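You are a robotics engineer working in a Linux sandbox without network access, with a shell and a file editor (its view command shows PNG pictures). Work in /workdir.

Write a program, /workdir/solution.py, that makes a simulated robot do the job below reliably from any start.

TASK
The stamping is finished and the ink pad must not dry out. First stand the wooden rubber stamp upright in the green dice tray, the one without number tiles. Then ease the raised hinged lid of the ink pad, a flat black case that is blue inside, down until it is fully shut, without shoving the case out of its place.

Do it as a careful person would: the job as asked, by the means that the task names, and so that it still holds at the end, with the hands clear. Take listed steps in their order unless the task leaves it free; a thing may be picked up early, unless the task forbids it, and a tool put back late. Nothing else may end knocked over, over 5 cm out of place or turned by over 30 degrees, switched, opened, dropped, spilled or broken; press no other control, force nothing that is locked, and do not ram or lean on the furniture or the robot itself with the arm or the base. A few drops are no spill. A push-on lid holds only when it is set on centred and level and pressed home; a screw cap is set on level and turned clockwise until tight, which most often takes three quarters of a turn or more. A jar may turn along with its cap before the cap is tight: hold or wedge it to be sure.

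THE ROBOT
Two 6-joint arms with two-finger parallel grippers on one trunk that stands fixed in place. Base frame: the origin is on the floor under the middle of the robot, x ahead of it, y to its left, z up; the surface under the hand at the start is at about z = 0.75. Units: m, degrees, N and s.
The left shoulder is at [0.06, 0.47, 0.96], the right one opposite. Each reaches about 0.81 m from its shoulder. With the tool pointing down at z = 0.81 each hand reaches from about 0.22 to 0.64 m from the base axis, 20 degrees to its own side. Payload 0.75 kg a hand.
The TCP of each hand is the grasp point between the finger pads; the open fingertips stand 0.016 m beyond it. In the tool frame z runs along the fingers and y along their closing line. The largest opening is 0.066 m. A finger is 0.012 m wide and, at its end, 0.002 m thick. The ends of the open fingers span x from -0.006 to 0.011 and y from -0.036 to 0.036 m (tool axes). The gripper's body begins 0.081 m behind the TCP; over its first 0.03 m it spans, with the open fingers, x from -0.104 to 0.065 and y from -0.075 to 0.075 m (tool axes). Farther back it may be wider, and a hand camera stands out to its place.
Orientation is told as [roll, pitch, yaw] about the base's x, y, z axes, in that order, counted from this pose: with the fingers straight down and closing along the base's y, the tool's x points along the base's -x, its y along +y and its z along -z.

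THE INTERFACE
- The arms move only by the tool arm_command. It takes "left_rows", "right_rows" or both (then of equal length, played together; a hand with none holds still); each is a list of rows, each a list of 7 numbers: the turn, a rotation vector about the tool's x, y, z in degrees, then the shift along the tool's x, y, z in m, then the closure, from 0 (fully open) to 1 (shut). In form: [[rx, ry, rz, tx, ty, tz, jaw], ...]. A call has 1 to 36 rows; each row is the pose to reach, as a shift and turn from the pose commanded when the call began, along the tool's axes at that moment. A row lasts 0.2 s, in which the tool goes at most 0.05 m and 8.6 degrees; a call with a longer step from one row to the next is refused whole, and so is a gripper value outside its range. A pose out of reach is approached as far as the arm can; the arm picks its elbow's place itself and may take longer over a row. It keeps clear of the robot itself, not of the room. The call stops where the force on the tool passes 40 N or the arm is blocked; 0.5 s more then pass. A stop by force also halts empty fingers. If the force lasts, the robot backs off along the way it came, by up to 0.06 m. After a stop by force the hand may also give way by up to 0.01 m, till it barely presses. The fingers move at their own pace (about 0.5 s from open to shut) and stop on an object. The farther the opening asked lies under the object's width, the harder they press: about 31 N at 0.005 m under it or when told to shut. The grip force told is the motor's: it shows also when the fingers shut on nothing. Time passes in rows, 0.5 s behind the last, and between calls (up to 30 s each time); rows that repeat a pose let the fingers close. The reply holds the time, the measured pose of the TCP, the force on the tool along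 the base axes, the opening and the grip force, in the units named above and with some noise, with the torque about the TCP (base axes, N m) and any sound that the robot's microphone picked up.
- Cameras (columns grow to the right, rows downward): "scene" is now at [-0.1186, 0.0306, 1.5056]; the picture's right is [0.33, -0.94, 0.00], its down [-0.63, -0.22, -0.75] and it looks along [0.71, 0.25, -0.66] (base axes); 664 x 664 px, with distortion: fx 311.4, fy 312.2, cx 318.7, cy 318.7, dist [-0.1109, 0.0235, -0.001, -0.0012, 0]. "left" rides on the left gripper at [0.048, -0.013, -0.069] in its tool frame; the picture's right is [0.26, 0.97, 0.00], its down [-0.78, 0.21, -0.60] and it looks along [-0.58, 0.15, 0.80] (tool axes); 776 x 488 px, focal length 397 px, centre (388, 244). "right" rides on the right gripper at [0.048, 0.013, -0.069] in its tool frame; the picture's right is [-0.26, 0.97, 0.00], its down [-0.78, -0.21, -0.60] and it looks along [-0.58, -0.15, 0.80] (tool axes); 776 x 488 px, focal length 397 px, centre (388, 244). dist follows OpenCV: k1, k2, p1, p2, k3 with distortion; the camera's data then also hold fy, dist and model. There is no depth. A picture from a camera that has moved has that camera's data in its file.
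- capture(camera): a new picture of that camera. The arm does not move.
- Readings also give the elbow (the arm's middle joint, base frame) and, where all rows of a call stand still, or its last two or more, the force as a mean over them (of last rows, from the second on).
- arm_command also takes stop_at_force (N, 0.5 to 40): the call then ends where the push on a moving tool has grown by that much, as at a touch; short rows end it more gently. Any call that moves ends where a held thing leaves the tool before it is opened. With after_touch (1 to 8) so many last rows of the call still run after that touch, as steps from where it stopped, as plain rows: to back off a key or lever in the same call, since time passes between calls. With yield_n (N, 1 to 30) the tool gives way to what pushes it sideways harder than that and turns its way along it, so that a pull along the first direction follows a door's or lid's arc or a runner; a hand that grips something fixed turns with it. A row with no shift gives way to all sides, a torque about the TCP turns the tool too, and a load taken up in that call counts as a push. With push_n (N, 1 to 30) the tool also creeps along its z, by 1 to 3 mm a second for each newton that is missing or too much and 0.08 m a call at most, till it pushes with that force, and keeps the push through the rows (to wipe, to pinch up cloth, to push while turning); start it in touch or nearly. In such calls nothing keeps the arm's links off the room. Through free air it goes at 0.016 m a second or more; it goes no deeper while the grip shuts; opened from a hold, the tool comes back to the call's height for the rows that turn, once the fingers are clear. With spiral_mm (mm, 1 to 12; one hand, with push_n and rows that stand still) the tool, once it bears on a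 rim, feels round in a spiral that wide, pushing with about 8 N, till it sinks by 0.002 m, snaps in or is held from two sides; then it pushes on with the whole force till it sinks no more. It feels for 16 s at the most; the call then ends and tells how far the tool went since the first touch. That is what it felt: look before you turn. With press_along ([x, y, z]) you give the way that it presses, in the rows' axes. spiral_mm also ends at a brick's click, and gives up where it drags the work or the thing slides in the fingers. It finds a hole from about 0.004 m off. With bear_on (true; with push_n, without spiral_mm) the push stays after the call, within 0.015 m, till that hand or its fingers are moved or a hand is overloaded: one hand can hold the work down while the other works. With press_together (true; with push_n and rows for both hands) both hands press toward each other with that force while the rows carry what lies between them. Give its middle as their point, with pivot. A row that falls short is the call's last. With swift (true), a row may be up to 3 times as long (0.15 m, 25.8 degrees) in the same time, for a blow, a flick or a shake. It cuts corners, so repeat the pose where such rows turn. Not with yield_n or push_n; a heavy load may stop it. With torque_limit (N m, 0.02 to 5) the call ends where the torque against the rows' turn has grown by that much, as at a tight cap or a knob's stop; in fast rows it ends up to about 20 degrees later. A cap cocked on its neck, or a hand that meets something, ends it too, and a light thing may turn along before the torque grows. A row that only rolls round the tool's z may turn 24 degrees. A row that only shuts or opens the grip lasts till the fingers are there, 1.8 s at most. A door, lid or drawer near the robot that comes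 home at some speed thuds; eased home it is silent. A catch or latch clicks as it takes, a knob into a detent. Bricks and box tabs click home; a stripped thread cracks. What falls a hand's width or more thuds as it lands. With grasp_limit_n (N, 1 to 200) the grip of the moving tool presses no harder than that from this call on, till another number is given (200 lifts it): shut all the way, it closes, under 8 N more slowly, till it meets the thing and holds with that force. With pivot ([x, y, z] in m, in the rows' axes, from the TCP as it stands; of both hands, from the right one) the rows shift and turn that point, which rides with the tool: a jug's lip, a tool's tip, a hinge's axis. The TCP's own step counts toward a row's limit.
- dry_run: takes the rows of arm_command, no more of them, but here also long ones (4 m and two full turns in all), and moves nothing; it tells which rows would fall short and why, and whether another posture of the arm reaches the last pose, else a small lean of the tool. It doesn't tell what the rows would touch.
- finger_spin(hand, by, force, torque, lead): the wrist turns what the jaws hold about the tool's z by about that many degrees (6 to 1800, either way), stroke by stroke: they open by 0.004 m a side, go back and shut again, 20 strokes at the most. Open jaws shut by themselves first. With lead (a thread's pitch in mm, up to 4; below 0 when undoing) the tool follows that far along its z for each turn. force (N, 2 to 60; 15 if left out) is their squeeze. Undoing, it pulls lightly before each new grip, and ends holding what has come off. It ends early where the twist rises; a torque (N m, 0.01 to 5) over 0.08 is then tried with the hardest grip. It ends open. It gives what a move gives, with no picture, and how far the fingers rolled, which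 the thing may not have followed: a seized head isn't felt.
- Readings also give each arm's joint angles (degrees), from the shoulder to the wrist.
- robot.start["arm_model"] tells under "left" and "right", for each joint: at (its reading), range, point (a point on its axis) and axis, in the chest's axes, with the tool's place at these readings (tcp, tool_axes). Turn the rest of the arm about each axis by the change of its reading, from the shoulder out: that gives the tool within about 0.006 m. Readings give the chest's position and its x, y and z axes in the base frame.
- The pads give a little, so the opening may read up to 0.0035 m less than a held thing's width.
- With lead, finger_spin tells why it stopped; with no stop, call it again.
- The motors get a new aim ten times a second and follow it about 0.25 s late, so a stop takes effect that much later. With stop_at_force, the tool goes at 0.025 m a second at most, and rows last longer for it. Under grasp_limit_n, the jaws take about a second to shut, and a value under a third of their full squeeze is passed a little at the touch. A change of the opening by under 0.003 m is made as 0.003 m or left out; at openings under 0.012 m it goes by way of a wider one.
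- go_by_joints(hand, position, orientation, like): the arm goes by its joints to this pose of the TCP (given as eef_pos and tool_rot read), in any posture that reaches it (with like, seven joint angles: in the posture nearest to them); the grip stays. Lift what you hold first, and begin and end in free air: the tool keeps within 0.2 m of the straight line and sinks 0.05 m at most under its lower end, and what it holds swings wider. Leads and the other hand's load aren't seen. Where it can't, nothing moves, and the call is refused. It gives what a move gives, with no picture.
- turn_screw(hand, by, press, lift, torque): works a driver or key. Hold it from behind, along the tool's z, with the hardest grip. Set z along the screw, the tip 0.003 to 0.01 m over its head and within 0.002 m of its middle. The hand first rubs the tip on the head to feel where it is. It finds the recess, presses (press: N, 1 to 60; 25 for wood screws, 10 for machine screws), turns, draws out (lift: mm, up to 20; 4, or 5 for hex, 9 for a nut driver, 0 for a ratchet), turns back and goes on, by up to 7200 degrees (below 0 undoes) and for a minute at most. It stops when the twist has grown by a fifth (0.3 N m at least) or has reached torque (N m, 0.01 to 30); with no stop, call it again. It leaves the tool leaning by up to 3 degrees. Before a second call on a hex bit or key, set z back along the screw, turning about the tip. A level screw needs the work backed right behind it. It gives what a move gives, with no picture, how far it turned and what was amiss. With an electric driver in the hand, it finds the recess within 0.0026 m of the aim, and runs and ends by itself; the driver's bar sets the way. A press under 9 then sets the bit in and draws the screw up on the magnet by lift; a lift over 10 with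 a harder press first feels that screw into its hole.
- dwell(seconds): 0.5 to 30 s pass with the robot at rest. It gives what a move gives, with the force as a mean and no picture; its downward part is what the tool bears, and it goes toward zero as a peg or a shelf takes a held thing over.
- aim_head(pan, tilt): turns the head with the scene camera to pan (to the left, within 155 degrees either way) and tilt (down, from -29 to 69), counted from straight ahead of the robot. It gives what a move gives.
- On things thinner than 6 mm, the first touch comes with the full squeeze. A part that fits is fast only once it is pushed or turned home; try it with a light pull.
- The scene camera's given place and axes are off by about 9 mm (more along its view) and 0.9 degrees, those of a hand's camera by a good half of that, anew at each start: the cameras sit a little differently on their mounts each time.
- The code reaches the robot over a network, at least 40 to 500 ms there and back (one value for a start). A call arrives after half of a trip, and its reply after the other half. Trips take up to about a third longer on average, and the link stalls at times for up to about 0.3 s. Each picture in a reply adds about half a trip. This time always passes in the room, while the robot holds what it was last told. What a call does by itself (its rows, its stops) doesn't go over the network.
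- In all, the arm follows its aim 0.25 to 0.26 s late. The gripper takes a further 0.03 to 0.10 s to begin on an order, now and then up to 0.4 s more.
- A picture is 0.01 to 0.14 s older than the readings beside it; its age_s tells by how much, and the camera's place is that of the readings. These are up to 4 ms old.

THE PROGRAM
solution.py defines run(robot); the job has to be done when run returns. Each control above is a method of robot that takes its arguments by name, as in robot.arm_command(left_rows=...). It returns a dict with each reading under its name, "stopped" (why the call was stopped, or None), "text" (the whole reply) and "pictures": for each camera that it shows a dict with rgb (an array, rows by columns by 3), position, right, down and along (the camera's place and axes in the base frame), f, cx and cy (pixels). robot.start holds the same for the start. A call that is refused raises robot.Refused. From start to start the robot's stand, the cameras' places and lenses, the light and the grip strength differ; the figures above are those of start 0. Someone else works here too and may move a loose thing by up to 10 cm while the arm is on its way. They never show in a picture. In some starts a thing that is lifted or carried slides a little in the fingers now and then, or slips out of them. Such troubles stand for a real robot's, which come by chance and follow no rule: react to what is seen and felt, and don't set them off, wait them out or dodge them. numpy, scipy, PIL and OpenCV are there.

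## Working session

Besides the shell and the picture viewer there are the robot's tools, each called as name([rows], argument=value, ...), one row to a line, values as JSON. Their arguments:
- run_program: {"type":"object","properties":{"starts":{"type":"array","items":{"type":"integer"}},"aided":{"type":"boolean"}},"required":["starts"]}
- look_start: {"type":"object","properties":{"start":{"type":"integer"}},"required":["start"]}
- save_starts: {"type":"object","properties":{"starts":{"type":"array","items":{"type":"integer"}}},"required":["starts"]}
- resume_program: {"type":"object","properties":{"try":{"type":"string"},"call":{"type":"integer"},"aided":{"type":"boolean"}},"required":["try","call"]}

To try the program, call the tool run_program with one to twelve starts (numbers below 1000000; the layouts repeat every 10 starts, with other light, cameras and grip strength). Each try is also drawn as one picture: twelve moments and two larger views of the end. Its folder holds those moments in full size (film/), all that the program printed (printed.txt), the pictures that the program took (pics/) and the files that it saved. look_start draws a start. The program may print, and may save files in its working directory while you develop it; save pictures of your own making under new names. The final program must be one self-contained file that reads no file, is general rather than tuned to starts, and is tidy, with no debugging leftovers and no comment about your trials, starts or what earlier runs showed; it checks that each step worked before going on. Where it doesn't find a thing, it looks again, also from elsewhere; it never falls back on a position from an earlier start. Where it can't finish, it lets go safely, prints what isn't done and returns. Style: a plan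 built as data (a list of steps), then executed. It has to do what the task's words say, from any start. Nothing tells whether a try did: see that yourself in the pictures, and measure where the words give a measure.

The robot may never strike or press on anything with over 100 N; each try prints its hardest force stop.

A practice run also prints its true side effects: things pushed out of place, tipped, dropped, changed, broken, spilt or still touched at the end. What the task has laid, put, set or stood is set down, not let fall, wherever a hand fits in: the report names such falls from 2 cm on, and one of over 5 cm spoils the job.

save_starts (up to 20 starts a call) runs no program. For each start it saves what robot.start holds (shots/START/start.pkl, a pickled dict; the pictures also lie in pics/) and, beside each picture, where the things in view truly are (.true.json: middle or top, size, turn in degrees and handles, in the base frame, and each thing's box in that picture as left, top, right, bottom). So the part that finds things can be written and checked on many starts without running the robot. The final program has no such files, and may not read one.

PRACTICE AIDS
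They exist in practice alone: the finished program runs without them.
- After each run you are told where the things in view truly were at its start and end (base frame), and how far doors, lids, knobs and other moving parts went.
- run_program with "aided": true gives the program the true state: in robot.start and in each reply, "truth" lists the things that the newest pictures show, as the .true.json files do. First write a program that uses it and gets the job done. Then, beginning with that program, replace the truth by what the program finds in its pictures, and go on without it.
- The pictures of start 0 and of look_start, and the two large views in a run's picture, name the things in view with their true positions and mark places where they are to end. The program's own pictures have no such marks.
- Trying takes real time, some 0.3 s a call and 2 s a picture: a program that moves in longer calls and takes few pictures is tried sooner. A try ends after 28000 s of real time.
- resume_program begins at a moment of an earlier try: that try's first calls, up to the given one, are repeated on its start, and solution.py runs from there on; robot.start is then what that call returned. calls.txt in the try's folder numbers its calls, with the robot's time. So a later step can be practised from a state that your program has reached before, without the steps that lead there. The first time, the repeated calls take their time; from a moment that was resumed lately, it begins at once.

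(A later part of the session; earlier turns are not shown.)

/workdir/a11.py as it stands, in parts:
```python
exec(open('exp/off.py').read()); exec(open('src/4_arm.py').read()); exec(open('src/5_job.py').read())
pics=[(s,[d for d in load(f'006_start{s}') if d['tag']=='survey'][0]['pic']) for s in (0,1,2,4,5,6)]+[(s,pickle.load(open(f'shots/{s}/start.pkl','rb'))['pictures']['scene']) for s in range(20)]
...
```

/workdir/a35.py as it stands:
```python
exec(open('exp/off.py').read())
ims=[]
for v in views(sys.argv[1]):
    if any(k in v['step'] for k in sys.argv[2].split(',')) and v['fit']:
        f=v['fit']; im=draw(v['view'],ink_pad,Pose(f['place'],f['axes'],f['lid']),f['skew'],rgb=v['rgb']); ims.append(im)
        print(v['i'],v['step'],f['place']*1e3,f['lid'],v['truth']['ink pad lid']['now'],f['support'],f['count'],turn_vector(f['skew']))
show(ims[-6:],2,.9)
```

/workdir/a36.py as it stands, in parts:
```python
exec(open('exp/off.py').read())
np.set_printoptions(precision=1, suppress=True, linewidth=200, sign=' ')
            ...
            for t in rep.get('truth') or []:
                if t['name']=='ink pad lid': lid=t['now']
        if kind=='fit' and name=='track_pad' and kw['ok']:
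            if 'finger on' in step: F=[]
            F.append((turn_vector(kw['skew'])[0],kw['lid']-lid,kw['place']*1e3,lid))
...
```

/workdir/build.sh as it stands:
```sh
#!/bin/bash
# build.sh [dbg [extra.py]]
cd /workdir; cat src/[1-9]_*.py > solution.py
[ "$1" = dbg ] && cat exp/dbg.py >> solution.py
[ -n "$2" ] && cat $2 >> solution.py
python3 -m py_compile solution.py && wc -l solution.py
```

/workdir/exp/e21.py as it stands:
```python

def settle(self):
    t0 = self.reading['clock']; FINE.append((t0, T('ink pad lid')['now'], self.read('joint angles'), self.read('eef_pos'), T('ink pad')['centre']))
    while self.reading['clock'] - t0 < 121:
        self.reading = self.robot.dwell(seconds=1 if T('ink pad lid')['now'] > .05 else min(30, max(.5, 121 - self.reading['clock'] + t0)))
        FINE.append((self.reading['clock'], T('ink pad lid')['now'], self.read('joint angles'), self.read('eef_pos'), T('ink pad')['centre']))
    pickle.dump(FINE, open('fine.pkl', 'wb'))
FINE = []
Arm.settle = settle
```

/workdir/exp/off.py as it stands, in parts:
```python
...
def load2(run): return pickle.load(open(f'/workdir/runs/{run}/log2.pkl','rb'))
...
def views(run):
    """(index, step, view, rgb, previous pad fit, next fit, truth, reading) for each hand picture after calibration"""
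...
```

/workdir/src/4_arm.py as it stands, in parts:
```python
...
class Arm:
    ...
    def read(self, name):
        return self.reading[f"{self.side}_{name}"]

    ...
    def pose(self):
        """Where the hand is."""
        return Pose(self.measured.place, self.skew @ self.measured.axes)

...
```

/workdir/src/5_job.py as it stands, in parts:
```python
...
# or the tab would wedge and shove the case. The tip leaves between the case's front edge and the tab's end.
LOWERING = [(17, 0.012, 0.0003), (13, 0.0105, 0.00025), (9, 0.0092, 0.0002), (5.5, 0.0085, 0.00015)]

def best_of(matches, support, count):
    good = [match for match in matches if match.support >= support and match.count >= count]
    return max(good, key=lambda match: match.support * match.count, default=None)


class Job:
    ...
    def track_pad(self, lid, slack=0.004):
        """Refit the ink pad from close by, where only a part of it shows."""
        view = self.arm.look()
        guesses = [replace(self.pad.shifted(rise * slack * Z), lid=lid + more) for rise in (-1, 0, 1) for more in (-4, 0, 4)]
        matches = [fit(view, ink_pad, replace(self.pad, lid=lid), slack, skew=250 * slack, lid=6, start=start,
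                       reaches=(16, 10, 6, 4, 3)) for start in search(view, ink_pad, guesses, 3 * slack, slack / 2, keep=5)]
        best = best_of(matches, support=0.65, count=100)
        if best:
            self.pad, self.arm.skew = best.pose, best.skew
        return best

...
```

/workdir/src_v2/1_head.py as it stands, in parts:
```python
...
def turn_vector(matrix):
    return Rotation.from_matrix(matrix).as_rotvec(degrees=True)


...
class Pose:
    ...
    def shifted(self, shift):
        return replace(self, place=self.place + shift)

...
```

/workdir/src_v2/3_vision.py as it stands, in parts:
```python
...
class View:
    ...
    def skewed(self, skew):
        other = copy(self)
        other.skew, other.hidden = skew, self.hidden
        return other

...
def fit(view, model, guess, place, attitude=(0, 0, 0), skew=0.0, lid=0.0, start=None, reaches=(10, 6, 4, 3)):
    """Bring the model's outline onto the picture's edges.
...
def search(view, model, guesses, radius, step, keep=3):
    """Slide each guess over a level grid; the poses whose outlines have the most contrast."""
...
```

```bash
cd /workdir && cat > a37.py <<'EOF'
exec(open('exp/off.py').read())
from multiprocessing import Pool
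np.set_printoptions(precision=1, suppress=True, linewidth=220, sign=' ')
def track(view,pad,skew,lid,slack,sk):
    view=view.skewed(skew)
    guesses = [replace(pad.shifted(rise * slack * Z), lid=lid + more) for rise in (-1, 0, 1) for more in (-4, 0, 4)]
    ms = [fit(view, ink_pad, replace(pad, lid=lid), slack, skew=sk, lid=6, start=start, reaches=(16, 10, 6, 4, 3)) for start in search(view, ink_pad, guesses, 3 * slack, slack / 2, keep=5)]
    good=[m for m in ms if m.support>=.65 and m.count>=100]
    return max(good,key=lambda m:m.support*m.count,default=None)
def one(r):
    V=[v for v in views(r) if 'ease' in v['step']]
    if not V: return ''
    v=V[0]; out=r+' '
    for slack,sk in ((.004,1.),(.003,.4),(.002,.25)):
        m=track(v['view'],v['pad'],v['view'].skew,26,slack,sk)
        if not m: out+='| none '; continue
        t=v['truth'].get('ink pad lid',{}).get('now',np.nan)
        out+='| %s dsk %5.1f le %4.1f sup %.2f '%((m.pose.place-v['pad'].place)*1e3,turn_vector(m.skew@v['view'].skew.T)[0],m.pose.lid-t,m.support)
    return out
with Pool(8) as p:
    for o in p.map(one,sys.argv[1:]): print(o)
EOF
nproc; time python3 a37.py $(cd runs; ls -d 035_* 027_* 025_* 023_* 026_*)
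```

```text
2
023_start31 | [-0.8  2.  -0.1] dsk  -0.0 le -1.1 sup 0.90 | [-0.7  2.  -0.1] dsk  -0.0 le -1.1 sup 0.90 | [-0.7  1.9 -0.1] dsk  -0.0 le -1.1 sup 0.90 
023_start32 | [ 1.  -0.3 -1.4] dsk   0.2 le -0.8 sup 0.94 | [ 1.5 -0.4 -1.5] dsk   0.1 le -0.7 sup 0.93 | [ 1.7 -0.4 -1.6] dsk   0.1 le -0.7 sup 0.94 
023_start33 | [-0.3 -0.8 -1.3] dsk  -1.2 le -1.2 sup 0.94 | [-0.2 -0.5 -1.1] dsk  -0.9 le -1.4 sup 0.94 | [-0.1 -0.3 -0.8] dsk  -0.6 le -1.7 sup 0.94 
023_start34 | [ 0.8  0.4 -0.7] dsk   0.7 le -1.2 sup 0.90 | [ 1.3  0.3 -0.9] dsk   0.5 le -1.1 sup 0.91 | [ 1.5  0.1 -1.1] dsk   0.3 le -1.0 sup 0.90 
023_start35 | [ 0.5  5.2 -0.8] dsk  -0.2 le -0.7 sup 0.90 | [-0.6  5.2 -0.7] dsk  -0.1 le -0.7 sup 0.90 | [-1.3  5.2 -0.6] dsk  -0.1 le -0.6 sup 0.91 
023_start36 | [-2.2  1.7 -0.6] dsk  -0.1 le -0.7 sup 0.90 | [-2.4  1.8 -0.5] dsk  -0.1 le -0.7 sup 0.90 | [-2.4  1.8 -0.5] dsk  -0.1 le -0.7 sup 0.90 
023_start37 | [ 0.5  0.5 -3. ] dsk  -0.1 le -0.7 sup 0.92 | [ 0.3  0.5 -3. ] dsk  -0.1 le -0.7 sup 0.92 | [ 0.2  0.5 -2.9] dsk  -0.0 le -0.7 sup 0.92 
023_start38 | [-0.9  0.6 -0.5] dsk   0.3 le -0.8 sup 0.87 | [-0.7  0.6 -0.6] dsk   0.2 le -0.7 sup 0.87 | [-0.6  0.5 -0.6] dsk   0.2 le -0.6 sup 0.87 
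025_start31 | [-1.   2.5  0.1] dsk   0.1 le -1.2 sup 0.89 | [-1.1  2.5  0.1] dsk   0.1 le -1.2 sup 0.89 | [-1.1  2.5  0.1] dsk   0.0 le -1.1 sup 0.90 
025_start35 | [ 0.3  5.1 -0.3] dsk  -0.1 le -0.6 sup 0.93 | [-0.8  5.1 -0.1] dsk  -0.1 le -0.6 sup 0.94 | [-1.5  5.1 -0. ] dsk  -0.1 le -0.6 sup 0.93 
025_start39 | [-0.3 -1.  -3.3] dsk  -0.4 le -0.3 sup 0.88 | [ 0.1 -0.9 -3.2] dsk  -0.3 le -0.3 sup 0.89 | [ 0.2 -0.8 -3.1] dsk  -0.2 le -0.3 sup 0.88 
025_start40 | [ 0.7  0.1 -2. ] dsk  -0.2 le -0.9 sup 0.93 | [ 1.3  0.1 -2. ] dsk  -0.2 le -0.9 sup 0.93 | [ 1.6  0.2 -1.9] dsk  -0.1 le -0.9 sup 0.94 
025_start41 | [ 1.8  3.  -2.1] dsk  -0.8 le -1.0 sup 0.93 | [ 0.8  3.1 -1.6] dsk  -0.5 le -1.1 sup 0.94 | [ 0.3  3.3 -1.3] dsk  -0.3 le -1.2 sup 0.93 
025_start43 | [ 1.1  2.4 -2.2] dsk   0.4 le -1.1 sup 0.93 | [ 1.4  2.3 -2.4] dsk   0.3 le -1.0 sup 0.93 | [ 1.6  2.2 -2.5] dsk   0.2 le -1.0 sup 0.93 






027_start51 | [ 0.5  3.2 -1.7] dsk  -0.3 le -0.8 sup 0.93 | [ 0.4  3.2 -1.6] dsk  -0.2 le -0.9 sup 0.93 | [ 0.2  3.3 -1.5] dsk  -0.1 le -0.9 sup 0.94 
027_start52 | [ 0.5  0.9 -1.3] dsk   0.9 le -0.9 sup 0.95 | [ 3.  -0.2 -2.4] dsk  -0.4 le -1.2 sup 0.96 | [ 2.8 -0.  -2.3] dsk  -0.2 le -1.3 sup 0.95 
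027_start53 | [-0.   0.7 -1.5] dsk  -0.5 le -1.2 sup 0.97 | [ 0.   0.8 -1.4] dsk  -0.4 le -1.3 sup 0.97 | [ 0.   0.9 -1.2] dsk  -0.3 le -1.4 sup 0.97 
027_start54 | [-1.7 -0.8 -0.7] dsk  -2.7 le  2.8 sup 0.82 | [-1.3  0.8  1.2] dsk  -0.7 le  0.9 sup 0.76 | [-1.   1.1  1.6] dsk  -0.3 le  0.5 sup 0.75 
027_start55 | [-1.3  1.6 -1.1] dsk  -1.1 le -1.2 sup 0.89 | [-1.9  1.9 -0.6] dsk  -0.6 le -1.3 sup 0.90 | [-2.2  2.1 -0.4] dsk  -0.4 le -1.4 sup 0.89 
027_start56 | [-0.   1.1 -2. ] dsk  -0.7 le -1.0 sup 0.98 | [-0.4  1.2 -1.8] dsk  -0.5 le -1.2 sup 0.98 | [-0.7  1.3 -1.6] dsk  -0.4 le -1.2 sup 0.98 
035_start60 | [ 0.5 -0.1 -1.8] dsk  -0.1 le -0.8 sup 0.90 | [ 1.2 -0.  -1.9] dsk  -0.0 le -0.8 sup 0.89 | [ 1.5  0.  -1.9] dsk  -0.0 le -0.8 sup 0.88 
035_start61 | [-1.4  2.5  1.3] dsk  -0.8 le -1.1 sup 0.94 | [-1.6  2.6  1.5] dsk  -0.6 le -1.2 sup 0.94 | [-1.7  2.8  1.7] dsk  -0.4 le -1.3 sup 0.94 
035_start62 | [ 0.6 -0.3 -1.1] dsk   0.3 le -0.9 sup 0.88 | [ 0.9 -0.4 -1.3] dsk   0.2 le -0.8 sup 0.87 | [ 1.  -0.4 -1.4] dsk   0.1 le -0.8 sup 0.87 
035_start63 | [ 1.2  1.3 -2.3] dsk  -0.2 le -0.9 sup 0.93 | [ 1.1  1.4 -2.3] dsk  -0.1 le -0.9 sup 0.93 | [ 1.1  1.4 -2.2] dsk  -0.1 le -1.0 sup 0.93 
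035_start65 | [-1.9 -0.5 -5.4] dsk  -4.9 le  3.3 sup 0.90 | [-2.   2.7 -0.9] dsk  -0.9 le -0.5 sup 0.68 | [-2.6  2.8  0. ] dsk  -0.3 le -0.6 sup 0.67 
035_start66 | [-1.6  1.3 -2.7] dsk  -0.7 le -0.4 sup 0.90 | [-1.2  1.5 -2.5] dsk  -0.5 le -0.5 sup 0.90 | [-1.1  1.6 -2.3] dsk  -0.3 le -0.6 sup 0.90 
035_start67 | [ 1.   1.2 -2.3] dsk   0.4 le -0.8 sup 0.94 | [ 0.6  1.1 -2.3] dsk   0.3 le -0.7 sup 0.94 | [ 0.4  1.  -2.4] dsk   0.2 le -0.7 sup 0.93 
035_start68 | [-0.5  0.3 -0.9] dsk  -0.1 le -0.9 sup 0.92 | [-0.5  0.3 -0.8] dsk  -0.1 le -0.9 sup 0.91 | [-0.5  0.3 -0.8] dsk  -0.0 le -0.8 sup 0.91 
real	0m17.586s
user	0m32.831s
sys	0m1.617s
```

```bash
cd /workdir && cat > a38.py <<'EOF'
exec(open('exp/off.py').read())
np.set_printoptions(precision=1, suppress=True, linewidth=220, sign=' ')
for r in sys.argv[1:]:
    print(r)
    for i,(kind,step,name,kw,rep) in enumerate(load2(r)):
        if kind=='fit' and name=='track_pad': print('      fit',kw['place']*1e3,turn_vector(kw['skew']),'%.1f %.2f'%(kw['lid'],kw['support']))
        if kind=='call' and ('tip' in step or 'ease' in step) and 'clock' in rep:
            T={t['name']:t for t in rep.get('truth') or []}
            if 'ink pad' in T and T['ink pad lid']['now']>14: print(i,step[:4],name,rep['clock'],T['ink pad']['centre'],T['ink pad']['yaw'],T['ink pad'].get('tilt'),T['ink pad lid']['now'],rep['right_gripper_width'],rep['right_wrist_force'])
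EOF
python3 a38.py 035_start65; python3 a35.py 035_start65 tip,ease
```

```text
035_start65
      fit [328.3 -97.4 756.1] [ 4.1  0.2 -0.5] 111.2 0.99
      fit [327.7 -97.4 756.2] [ 4.2  0.3 -0.7] 111.1 0.98
96 tip  arm_command 138.6 [0.32, -0.09, 0.756] 0.0 0 111.3 0.0279 [11.4, 20.4, -3.4]
97 tip  arm_command 142.0 [0.32, -0.09, 0.756] 0.0 0 111.3 0.0279 [11.0, 18.4, -3.9]
98 tip  arm_command 144.4 [0.32, -0.09, 0.756] 0.0 0 105.5 0.0279 [10.8, 18.0, -4.1]
99 tip  arm_command 146.8 [0.32, -0.09, 0.756] 0.0 0 100.8 0.0279 [9.2, 17.4, -4.0]
100 tip  arm_command 149.2 [0.32, -0.09, 0.756] 0.0 0 96.3 0.0279 [10.5, 15.9, -4.1]
      fit [323.9 -96.1 753.8] [ 4.  -0.1 -1.6] 95.8 0.98
103 tip  arm_command 152.5 [0.32, -0.09, 0.756] 0.0 0 90.4 0.0279 [6.3, 8.8, -6.3]
104 tip  arm_command 154.9 [0.32, -0.09, 0.756] 0.0 0 85.5 0.0279 [9.2, 14.2, -5.8]
105 tip  arm_command 157.3 [0.32, -0.09, 0.756] 0.0 0 80.0 0.0279 [10.0, 14.4, -4.9]
106 tip  arm_command 159.7 [0.32, -0.09, 0.756] 0.0 0 74.9 0.0279 [4.9, 7.1, -7.5]
107 tip  arm_command 162.3 [0.32, -0.09, 0.756] 0.0 0 69.0 0.0279 [11.3, 11.7, -5.2]
      fit [319.  -90.6 753.8] [ 4.2 -0.8 -2.6] 66.7 0.93
110 tip  arm_command 164.3 [0.32, -0.09, 0.756] 0.0 0 63.0 0.018 [7.5, 10.9, -6.0]
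111 tip  arm_command 168.4 [0.32, -0.09, 0.756] 0.0 0 62.5 0.018 [9.4, 10.6, -3.5]
112 tip  arm_command 173.2 [0.32, -0.09, 0.756] 0.0 0 54.4 0.018 [2.5, 3.3, 5.1]
113 tip  arm_command 177.6 [0.32, -0.09, 0.756] 0.0 0 45.3 0.018 [1.7, 3.4, 5.7]
114 tip  arm_command 181.8 [0.32, -0.09, 0.756] 0.0 0 32.3 0.018 [1.4, 2.5, 4.7]
115 ease arm_command 183.2 [0.32, -0.09, 0.756] 0.0 0 29.4 0.022 [1.9, 1.1, 5.6]
116 ease arm_command 184.6 [0.32, -0.09, 0.756] 0.0 0 27.3 0.026 [1.3, 1.9, 5.3]
117 ease arm_command 186.0 [0.32, -0.09, 0.756] 0.0 0 23.7 0.0299 [0.2, -1.2, 3.5]
118 ease arm_command 187.4 [0.32, -0.09, 0.756] 0.0 0 22.2 0.0341 [-3.2, -2.3, 3.6]
      fit [317.1 -91.1 748.4] [-0.7 -0.6 -2.9] 25.5 0.90
      fit [316.9 -86.4 748.6] [-1.5 -0.8 -3.3] 15.6 0.80
      fit [317.8 -85.8 749.1] [-1.5 -1.  -3.2] 10.8 0.69
      fit [318.5 -85.4 749.2] [-1.4 -1.  -3.4] 9.2 0.83
101 tip the lid onto the lower finger [323.9475 -96.0955 753.8207] 95.77551361687365 96.3 0.979381443298969 380 [ 4.0125 -0.0795 -1.5815]
108 tip the lid onto the lower finger [319.0347 -90.5881 753.7796] 66.72491463252521 69.0 0.9290322580645162 432 [ 4.1977 -0.7818 -2.5708]
119 ease the lid down [317.125  -91.0706 748.3991] 25.52863387820392 22.2 0.9043062200956937 189 [-0.6894 -0.6496 -2.9301]
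122 ease the lid down [316.8696 -86.4367 748.6215] 15.588608411534347 13.2 0.8009950248756219 161 [-1.4634 -0.7974 -3.2504]
127 ease the lid down [317.8316 -85.755  749.0523] 10.750977356022268 8.7 0.6871794871794872 134 [-1.4542 -0.9622 -3.2003]
131 ease the lid down [318.4825 -85.3571 749.2069] 9.226297986659059 7.6 0.832258064516129 129 [-1.402  -1.0433 -3.3788]
```

View /workdir/view/m.png

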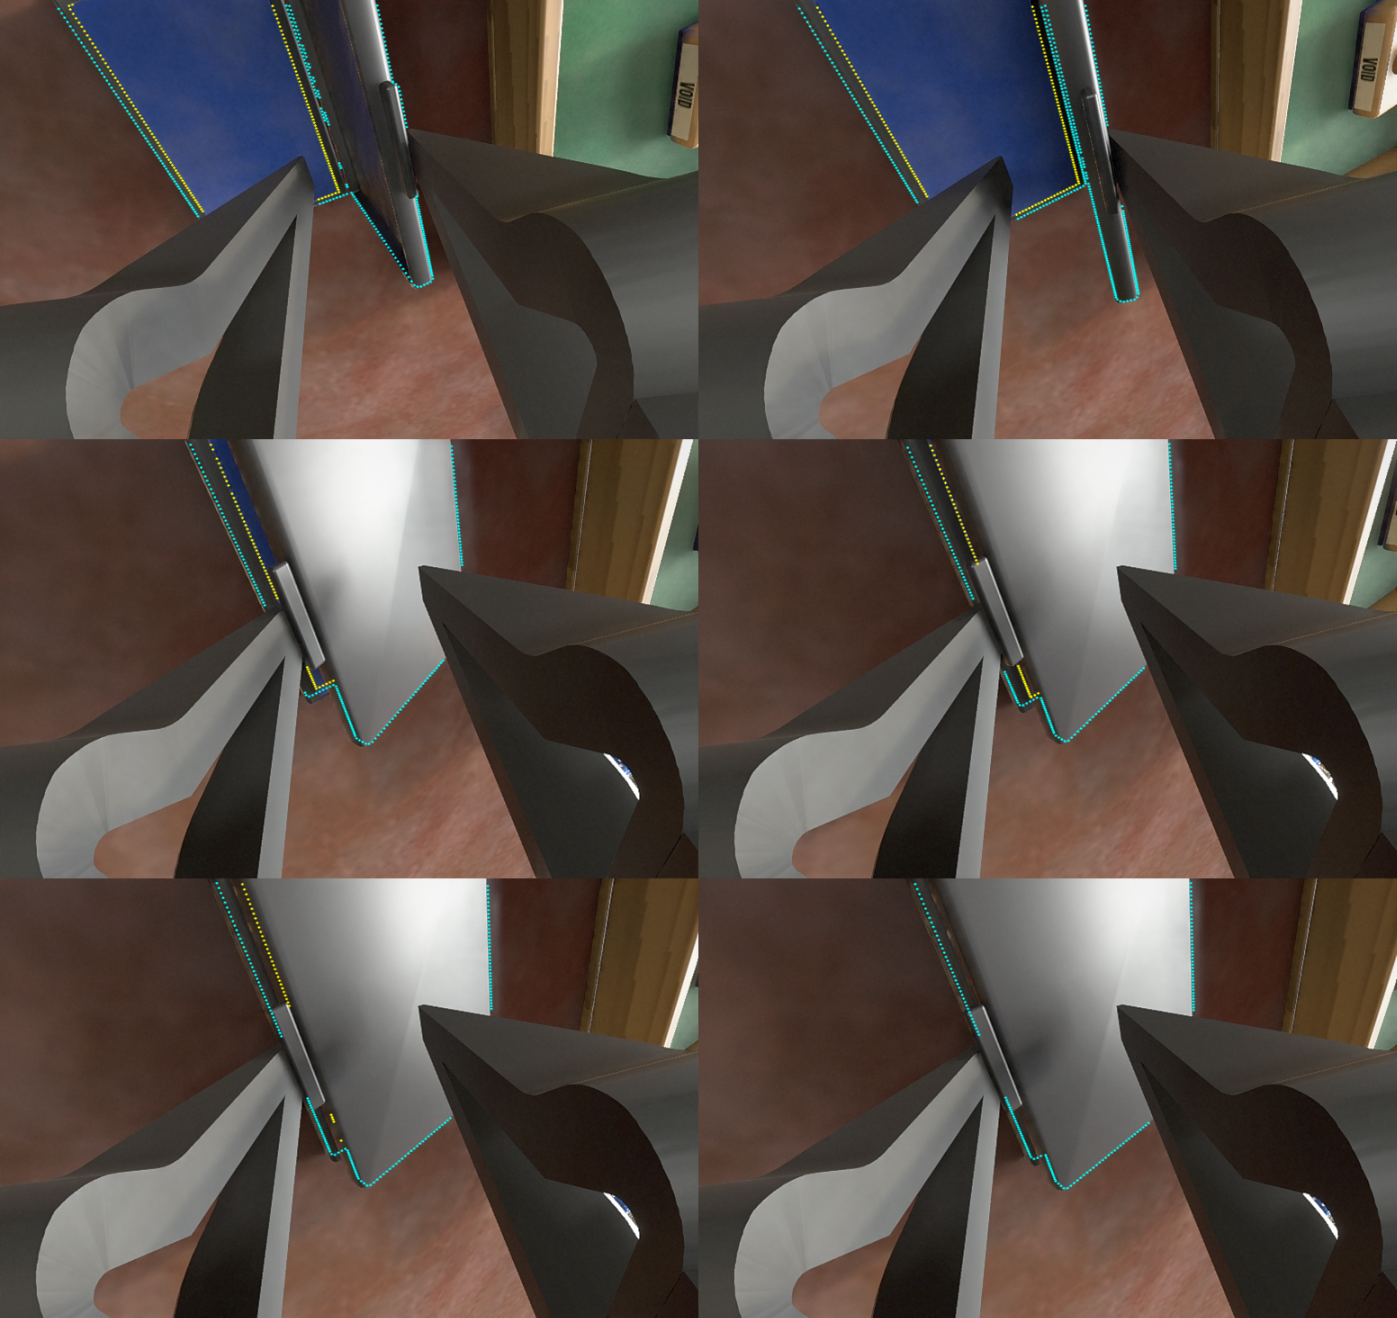

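```bash
cd /workdir && cat > a39.py <<'EOF'
exec(open('exp/off.py').read())
from multiprocessing import Pool
np.set_printoptions(precision=1, suppress=True, linewidth=220, sign=' ')
def track(view,pad,skew,lid,slack,sk):
    view=view.skewed(skew)
    guesses = [replace(pad.shifted(rise * slack * Z), lid=lid + more) for rise in (-1, 0, 1) for more in (-4, 0, 4)]
    ms = [fit(view, ink_pad, replace(pad, lid=lid), slack, skew=sk, lid=6, start=start, reaches=(16, 10, 6, 4, 3)) for start in search(view, ink_pad, guesses, 3 * slack, slack / 2, keep=5)]
    good=[m for m in ms if m.support>=.6 and m.count>=100]
    return max(good,key=lambda m:m.support*m.count,default=None)
def one(r):
    V=[v for v in views(r) if any(k in v['step'] for k in('finger on','tip the','ease'))]
    if len(V)!=8: return r+' n=%d'%len(V)
    out=r+'\n'
    for sk in (None,.3):
        pad,skew=V[0]['pad'],V[0]['view'].skew; le=[];su=[];skx=[]
        for v,lid,slack in zip(V,(None,None,93.7,69,26,19,15,11),[.004]*5+[.001]*3):
            m=track(v['view'],pad,skew,lid or pad.lid,slack,sk or 250*slack)
            if m: pad,skew=m.pose,m.skew
            le.append(m.pose.lid-v['truth']['ink pad lid']['now'] if m else np.nan); su.append(m.support if m else 0); skx.append(turn_vector(skew)[0])
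        out+='  le %s sup %s skx %s end %s\n'%(np.array(le),np.round(np.array(su)*100).astype(int),np.array(skx)[[1,3,4,7]],pad.place[1:]*1e3)
    return out[:-1]
with Pool(2) as p:
    for o in p.map(one,sys.argv[1:]): print(o)
EOF
time python3 a39.py $(cd runs; ls -d 035_* 027_* 029_*)
```

```text
027_start51 n=9
027_start52
  le [-0.1 -0.2 -0.5 -2.2 -0.9 -1.4 -1.5 -0.8] sup [ 100   99  100  100   95   91   65   90] skx [-0.1  0.7  1.6  1.4] end [-142.7  760.4]
  le [ 0.  -0.1 -0.5 -1.8 -1.2 -0.7 -1.2 -0.5] sup [ 100  100  100  100  100   91   64   88] skx [-0.2  0.3  0.2  0.7] end [-143.   759.6]
027_start53 n=9
027_start54
  le [-0.3 -0.5 -1.2  0.5  2.8  1.6  3.9  4. ] sup [ 99  99  93  83  82  87  70  68] skx [-0.8 -0.6 -3.2 -3.5] end [-33.4 749. ]
  le [-0.4 -0.4 -1.   0.3  0.4 -0.7  1.8  2.6] sup [ 99  99  94  82  76  89  67  70] skx [-0.9 -0.5 -0.9 -1.4] end [-32.5 751.8]
027_start55 n=9
027_start56
  le [ 0.   0.1 -0.5 -2.2 -1.  -0.8 -1.2 -1. ] sup [ 97  99  81  85  98  91  70  87] skx [ 3.5  4.2  3.5  3.6] end [-135.5  753.6]
  le [ 0.2  0.1 -0.4 -2.  -1.1 -0.9 -1.2 -1.1] sup [ 97  99  82  85  98  90  71  86] skx [ 3.5  3.9  3.7  3.7] end [-135.5  753.8]
029_start54
  le [-0.1 -0.4 -0.9 -2.5 -0.5 -1.  -1.4 -2.7] sup [ 99  99  97  94  81  85  66  84] skx [-1.5  0.1  0.4  0.2] end [-38.9 759.6]
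  le [-0.1 -0.3 -0.7 -1.8  0.1 -0.7 -1.  -2.2] sup [ 99  98  97  93  80  80  67  85] skx [-1.6 -0.7 -0.3 -0.4] end [-39.3 758.9]
029_start58
  le [-0.4 -0.5 -0.9 -3.1 -1.3 -0.4 -1.4 -1.5] sup [  99   99  100   86   93   72   70   85] skx [ 1.4  3.5  2.   1.8] end [-39.6 754.7]
  le [-0.5 -0.5 -0.8 -2.2 -1.4 -0.5 -1.4 -1.5] sup [ 100   99  100   84   93   72   70   84] skx [ 1.4  2.5  2.2  1.8] end [-39.6 754.7]
029_start64 n=9
035_start60
  le [-0.  -0.2 -0.6 -1.9 -0.8 -0.6 -0.   0.2] sup [ 100  100   97   86   90   90   83   83] skx [-0.6  0.2  0.2 -0.5] end [-39.7 757. ]
  le [ 0.  -0.1 -0.5 -1.4 -0.7 -0.5  0.4  0.5] sup [ 100  100   97   86   90   88   88   82] skx [-0.7 -0.3 -0.1 -0.9] end [-39.9 756.5]
035_start61
  le [-0.1 -0.2 -0.6 -1.4 -1.1 -0.9 -1.1 -1.2] sup [  99  100   97   97   94   94   75   81] skx [ 3.6  3.3  2.5  2.1] end [-89.5 753.6]
  le [-0.  -0.2 -0.7 -1.4 -1.3 -1.  -1.2 -1.2] sup [  99  100   97   97   94   96   75   81] skx [ 3.5  3.3  2.8  2.2] end [-89.5 753.7]
035_start62
  le [-0.7 -0.5 -0.9 -2.7 -0.9 -1.2 -0.9 -0.5] sup [ 98  98  98  94  88  77  86  65] skx [ 0.3  1.5  1.8  2.1] end [-142.6  760.4]
  le [-0.6 -0.5 -0.8 -2.1 -0.5 -1.  -0.7 -0.3] sup [ 98  98  98  92  89  75  86  65] skx [ 0.3  0.8  1.2  1.7] end [-142.7  759.9]
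035_start63
  le [ 0.2  0.2 -0.5 -1.6 -0.9 -0.7 -1.  -1.2] sup [  99  100   92   94   93   94   79   79] skx [ 1.9  2.   1.8  1.6] end [-88.6 753.5]
  le [ 0.3  0.2 -0.5 -1.6 -1.  -0.7 -1.  -1.1] sup [ 98  99  92  94  93  94  79  79] skx [ 1.9  2.   1.9  1.6] end [-88.6 753.5]
035_start65
  le [-0.1 -0.2 -0.5 -2.3  3.3  2.4  2.1  1.6] sup [ 99  98  98  93  90  81  69  83] skx [ 4.2  4.2 -0.7 -1.4] end [-85.4 749.2]
  le [ 0.  -0.1 -0.6 -2.2 -0.5 -1.5 -1.2 -1.5] sup [ 99  98  98  92  68  72  90  85] skx [ 4.1  4.1  3.7  2.6] end [-83.8 754.3]
035_start66
  le [-0.1 -0.3 -0.9 -2.3 -0.4  0.  -0.4 -0.3] sup [ 100  100   93   94   90   87   69   78] skx [ 3.5  3.9  3.2  2.7] end [-135.8  751.7]
  le [-0.  -0.2 -0.8 -2.2 -0.5  0.  -0.5 -0.2] sup [ 100  100   94   95   89   87   68   78] skx [ 3.4  3.7  3.4  2.8] end [-135.8  751.8]
035_start67
  le [ 0.  -0.1 -0.5 -0.8 -0.8 -0.7 -1.  -0.8] sup [  99  100   91   97   94   96   91   91] skx [ 2.2  2.1  2.5  2.4] end [-84.2 752.6]
  le [ 0.1 -0.1 -0.5 -0.8 -0.7 -0.7 -0.9 -0.7] sup [  99  100   92   99   93   97   91   91] skx [ 2.1  2.2  2.4  2.4] end [-84.2 752.5]
035_start68
  le [-0.3 -0.3 -1.  -2.8 -0.9 -1.2 -1.9 -2.4] sup [  99   98  100   92   92   78   72   80] skx [ 1.3  3.2  3.1  3.1] end [-39.  754.5]
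  le [-0.5 -0.4 -0.8 -2.1 -0.6 -1.1 -1.7 -2.2] sup [ 99  98  99  92  91  75  72  81] skx [ 1.4  2.5  2.8  2.8] end [-39.2 754.1]
real	0m31.484s
user	0m58.436s
sys	0m0.633s
```

```bash
cd /workdir && python3 - <<'EOF'
p='src/5_job.py'; s=open(p).read()
s=s.replace("skew=250 * slack, lid=6, start=start,","skew=0.3, lid=6, start=start,")
s=s.replace("best = best_of(matches, support=0.65, count=100)","best = best_of(matches, support=0.6, count=100)")
s=s.replace("LOWERING = [(17, 0.012, 0.0003), (13, 0.0105, 0.00025), (9, 0.0092, 0.0002), (5.5, 0.0085, 0.00015)]","LOWERING = [(17, 0.012, 0.0003), (13, 0.010, 0.00025), (9, 0.0085, 0.0002), (5.5, 0.0075, 0.00015)]")
open(p,'w').write(s)
EOF
./build.sh dbg exp/e21.py
```

```text
1088 solution.py
```

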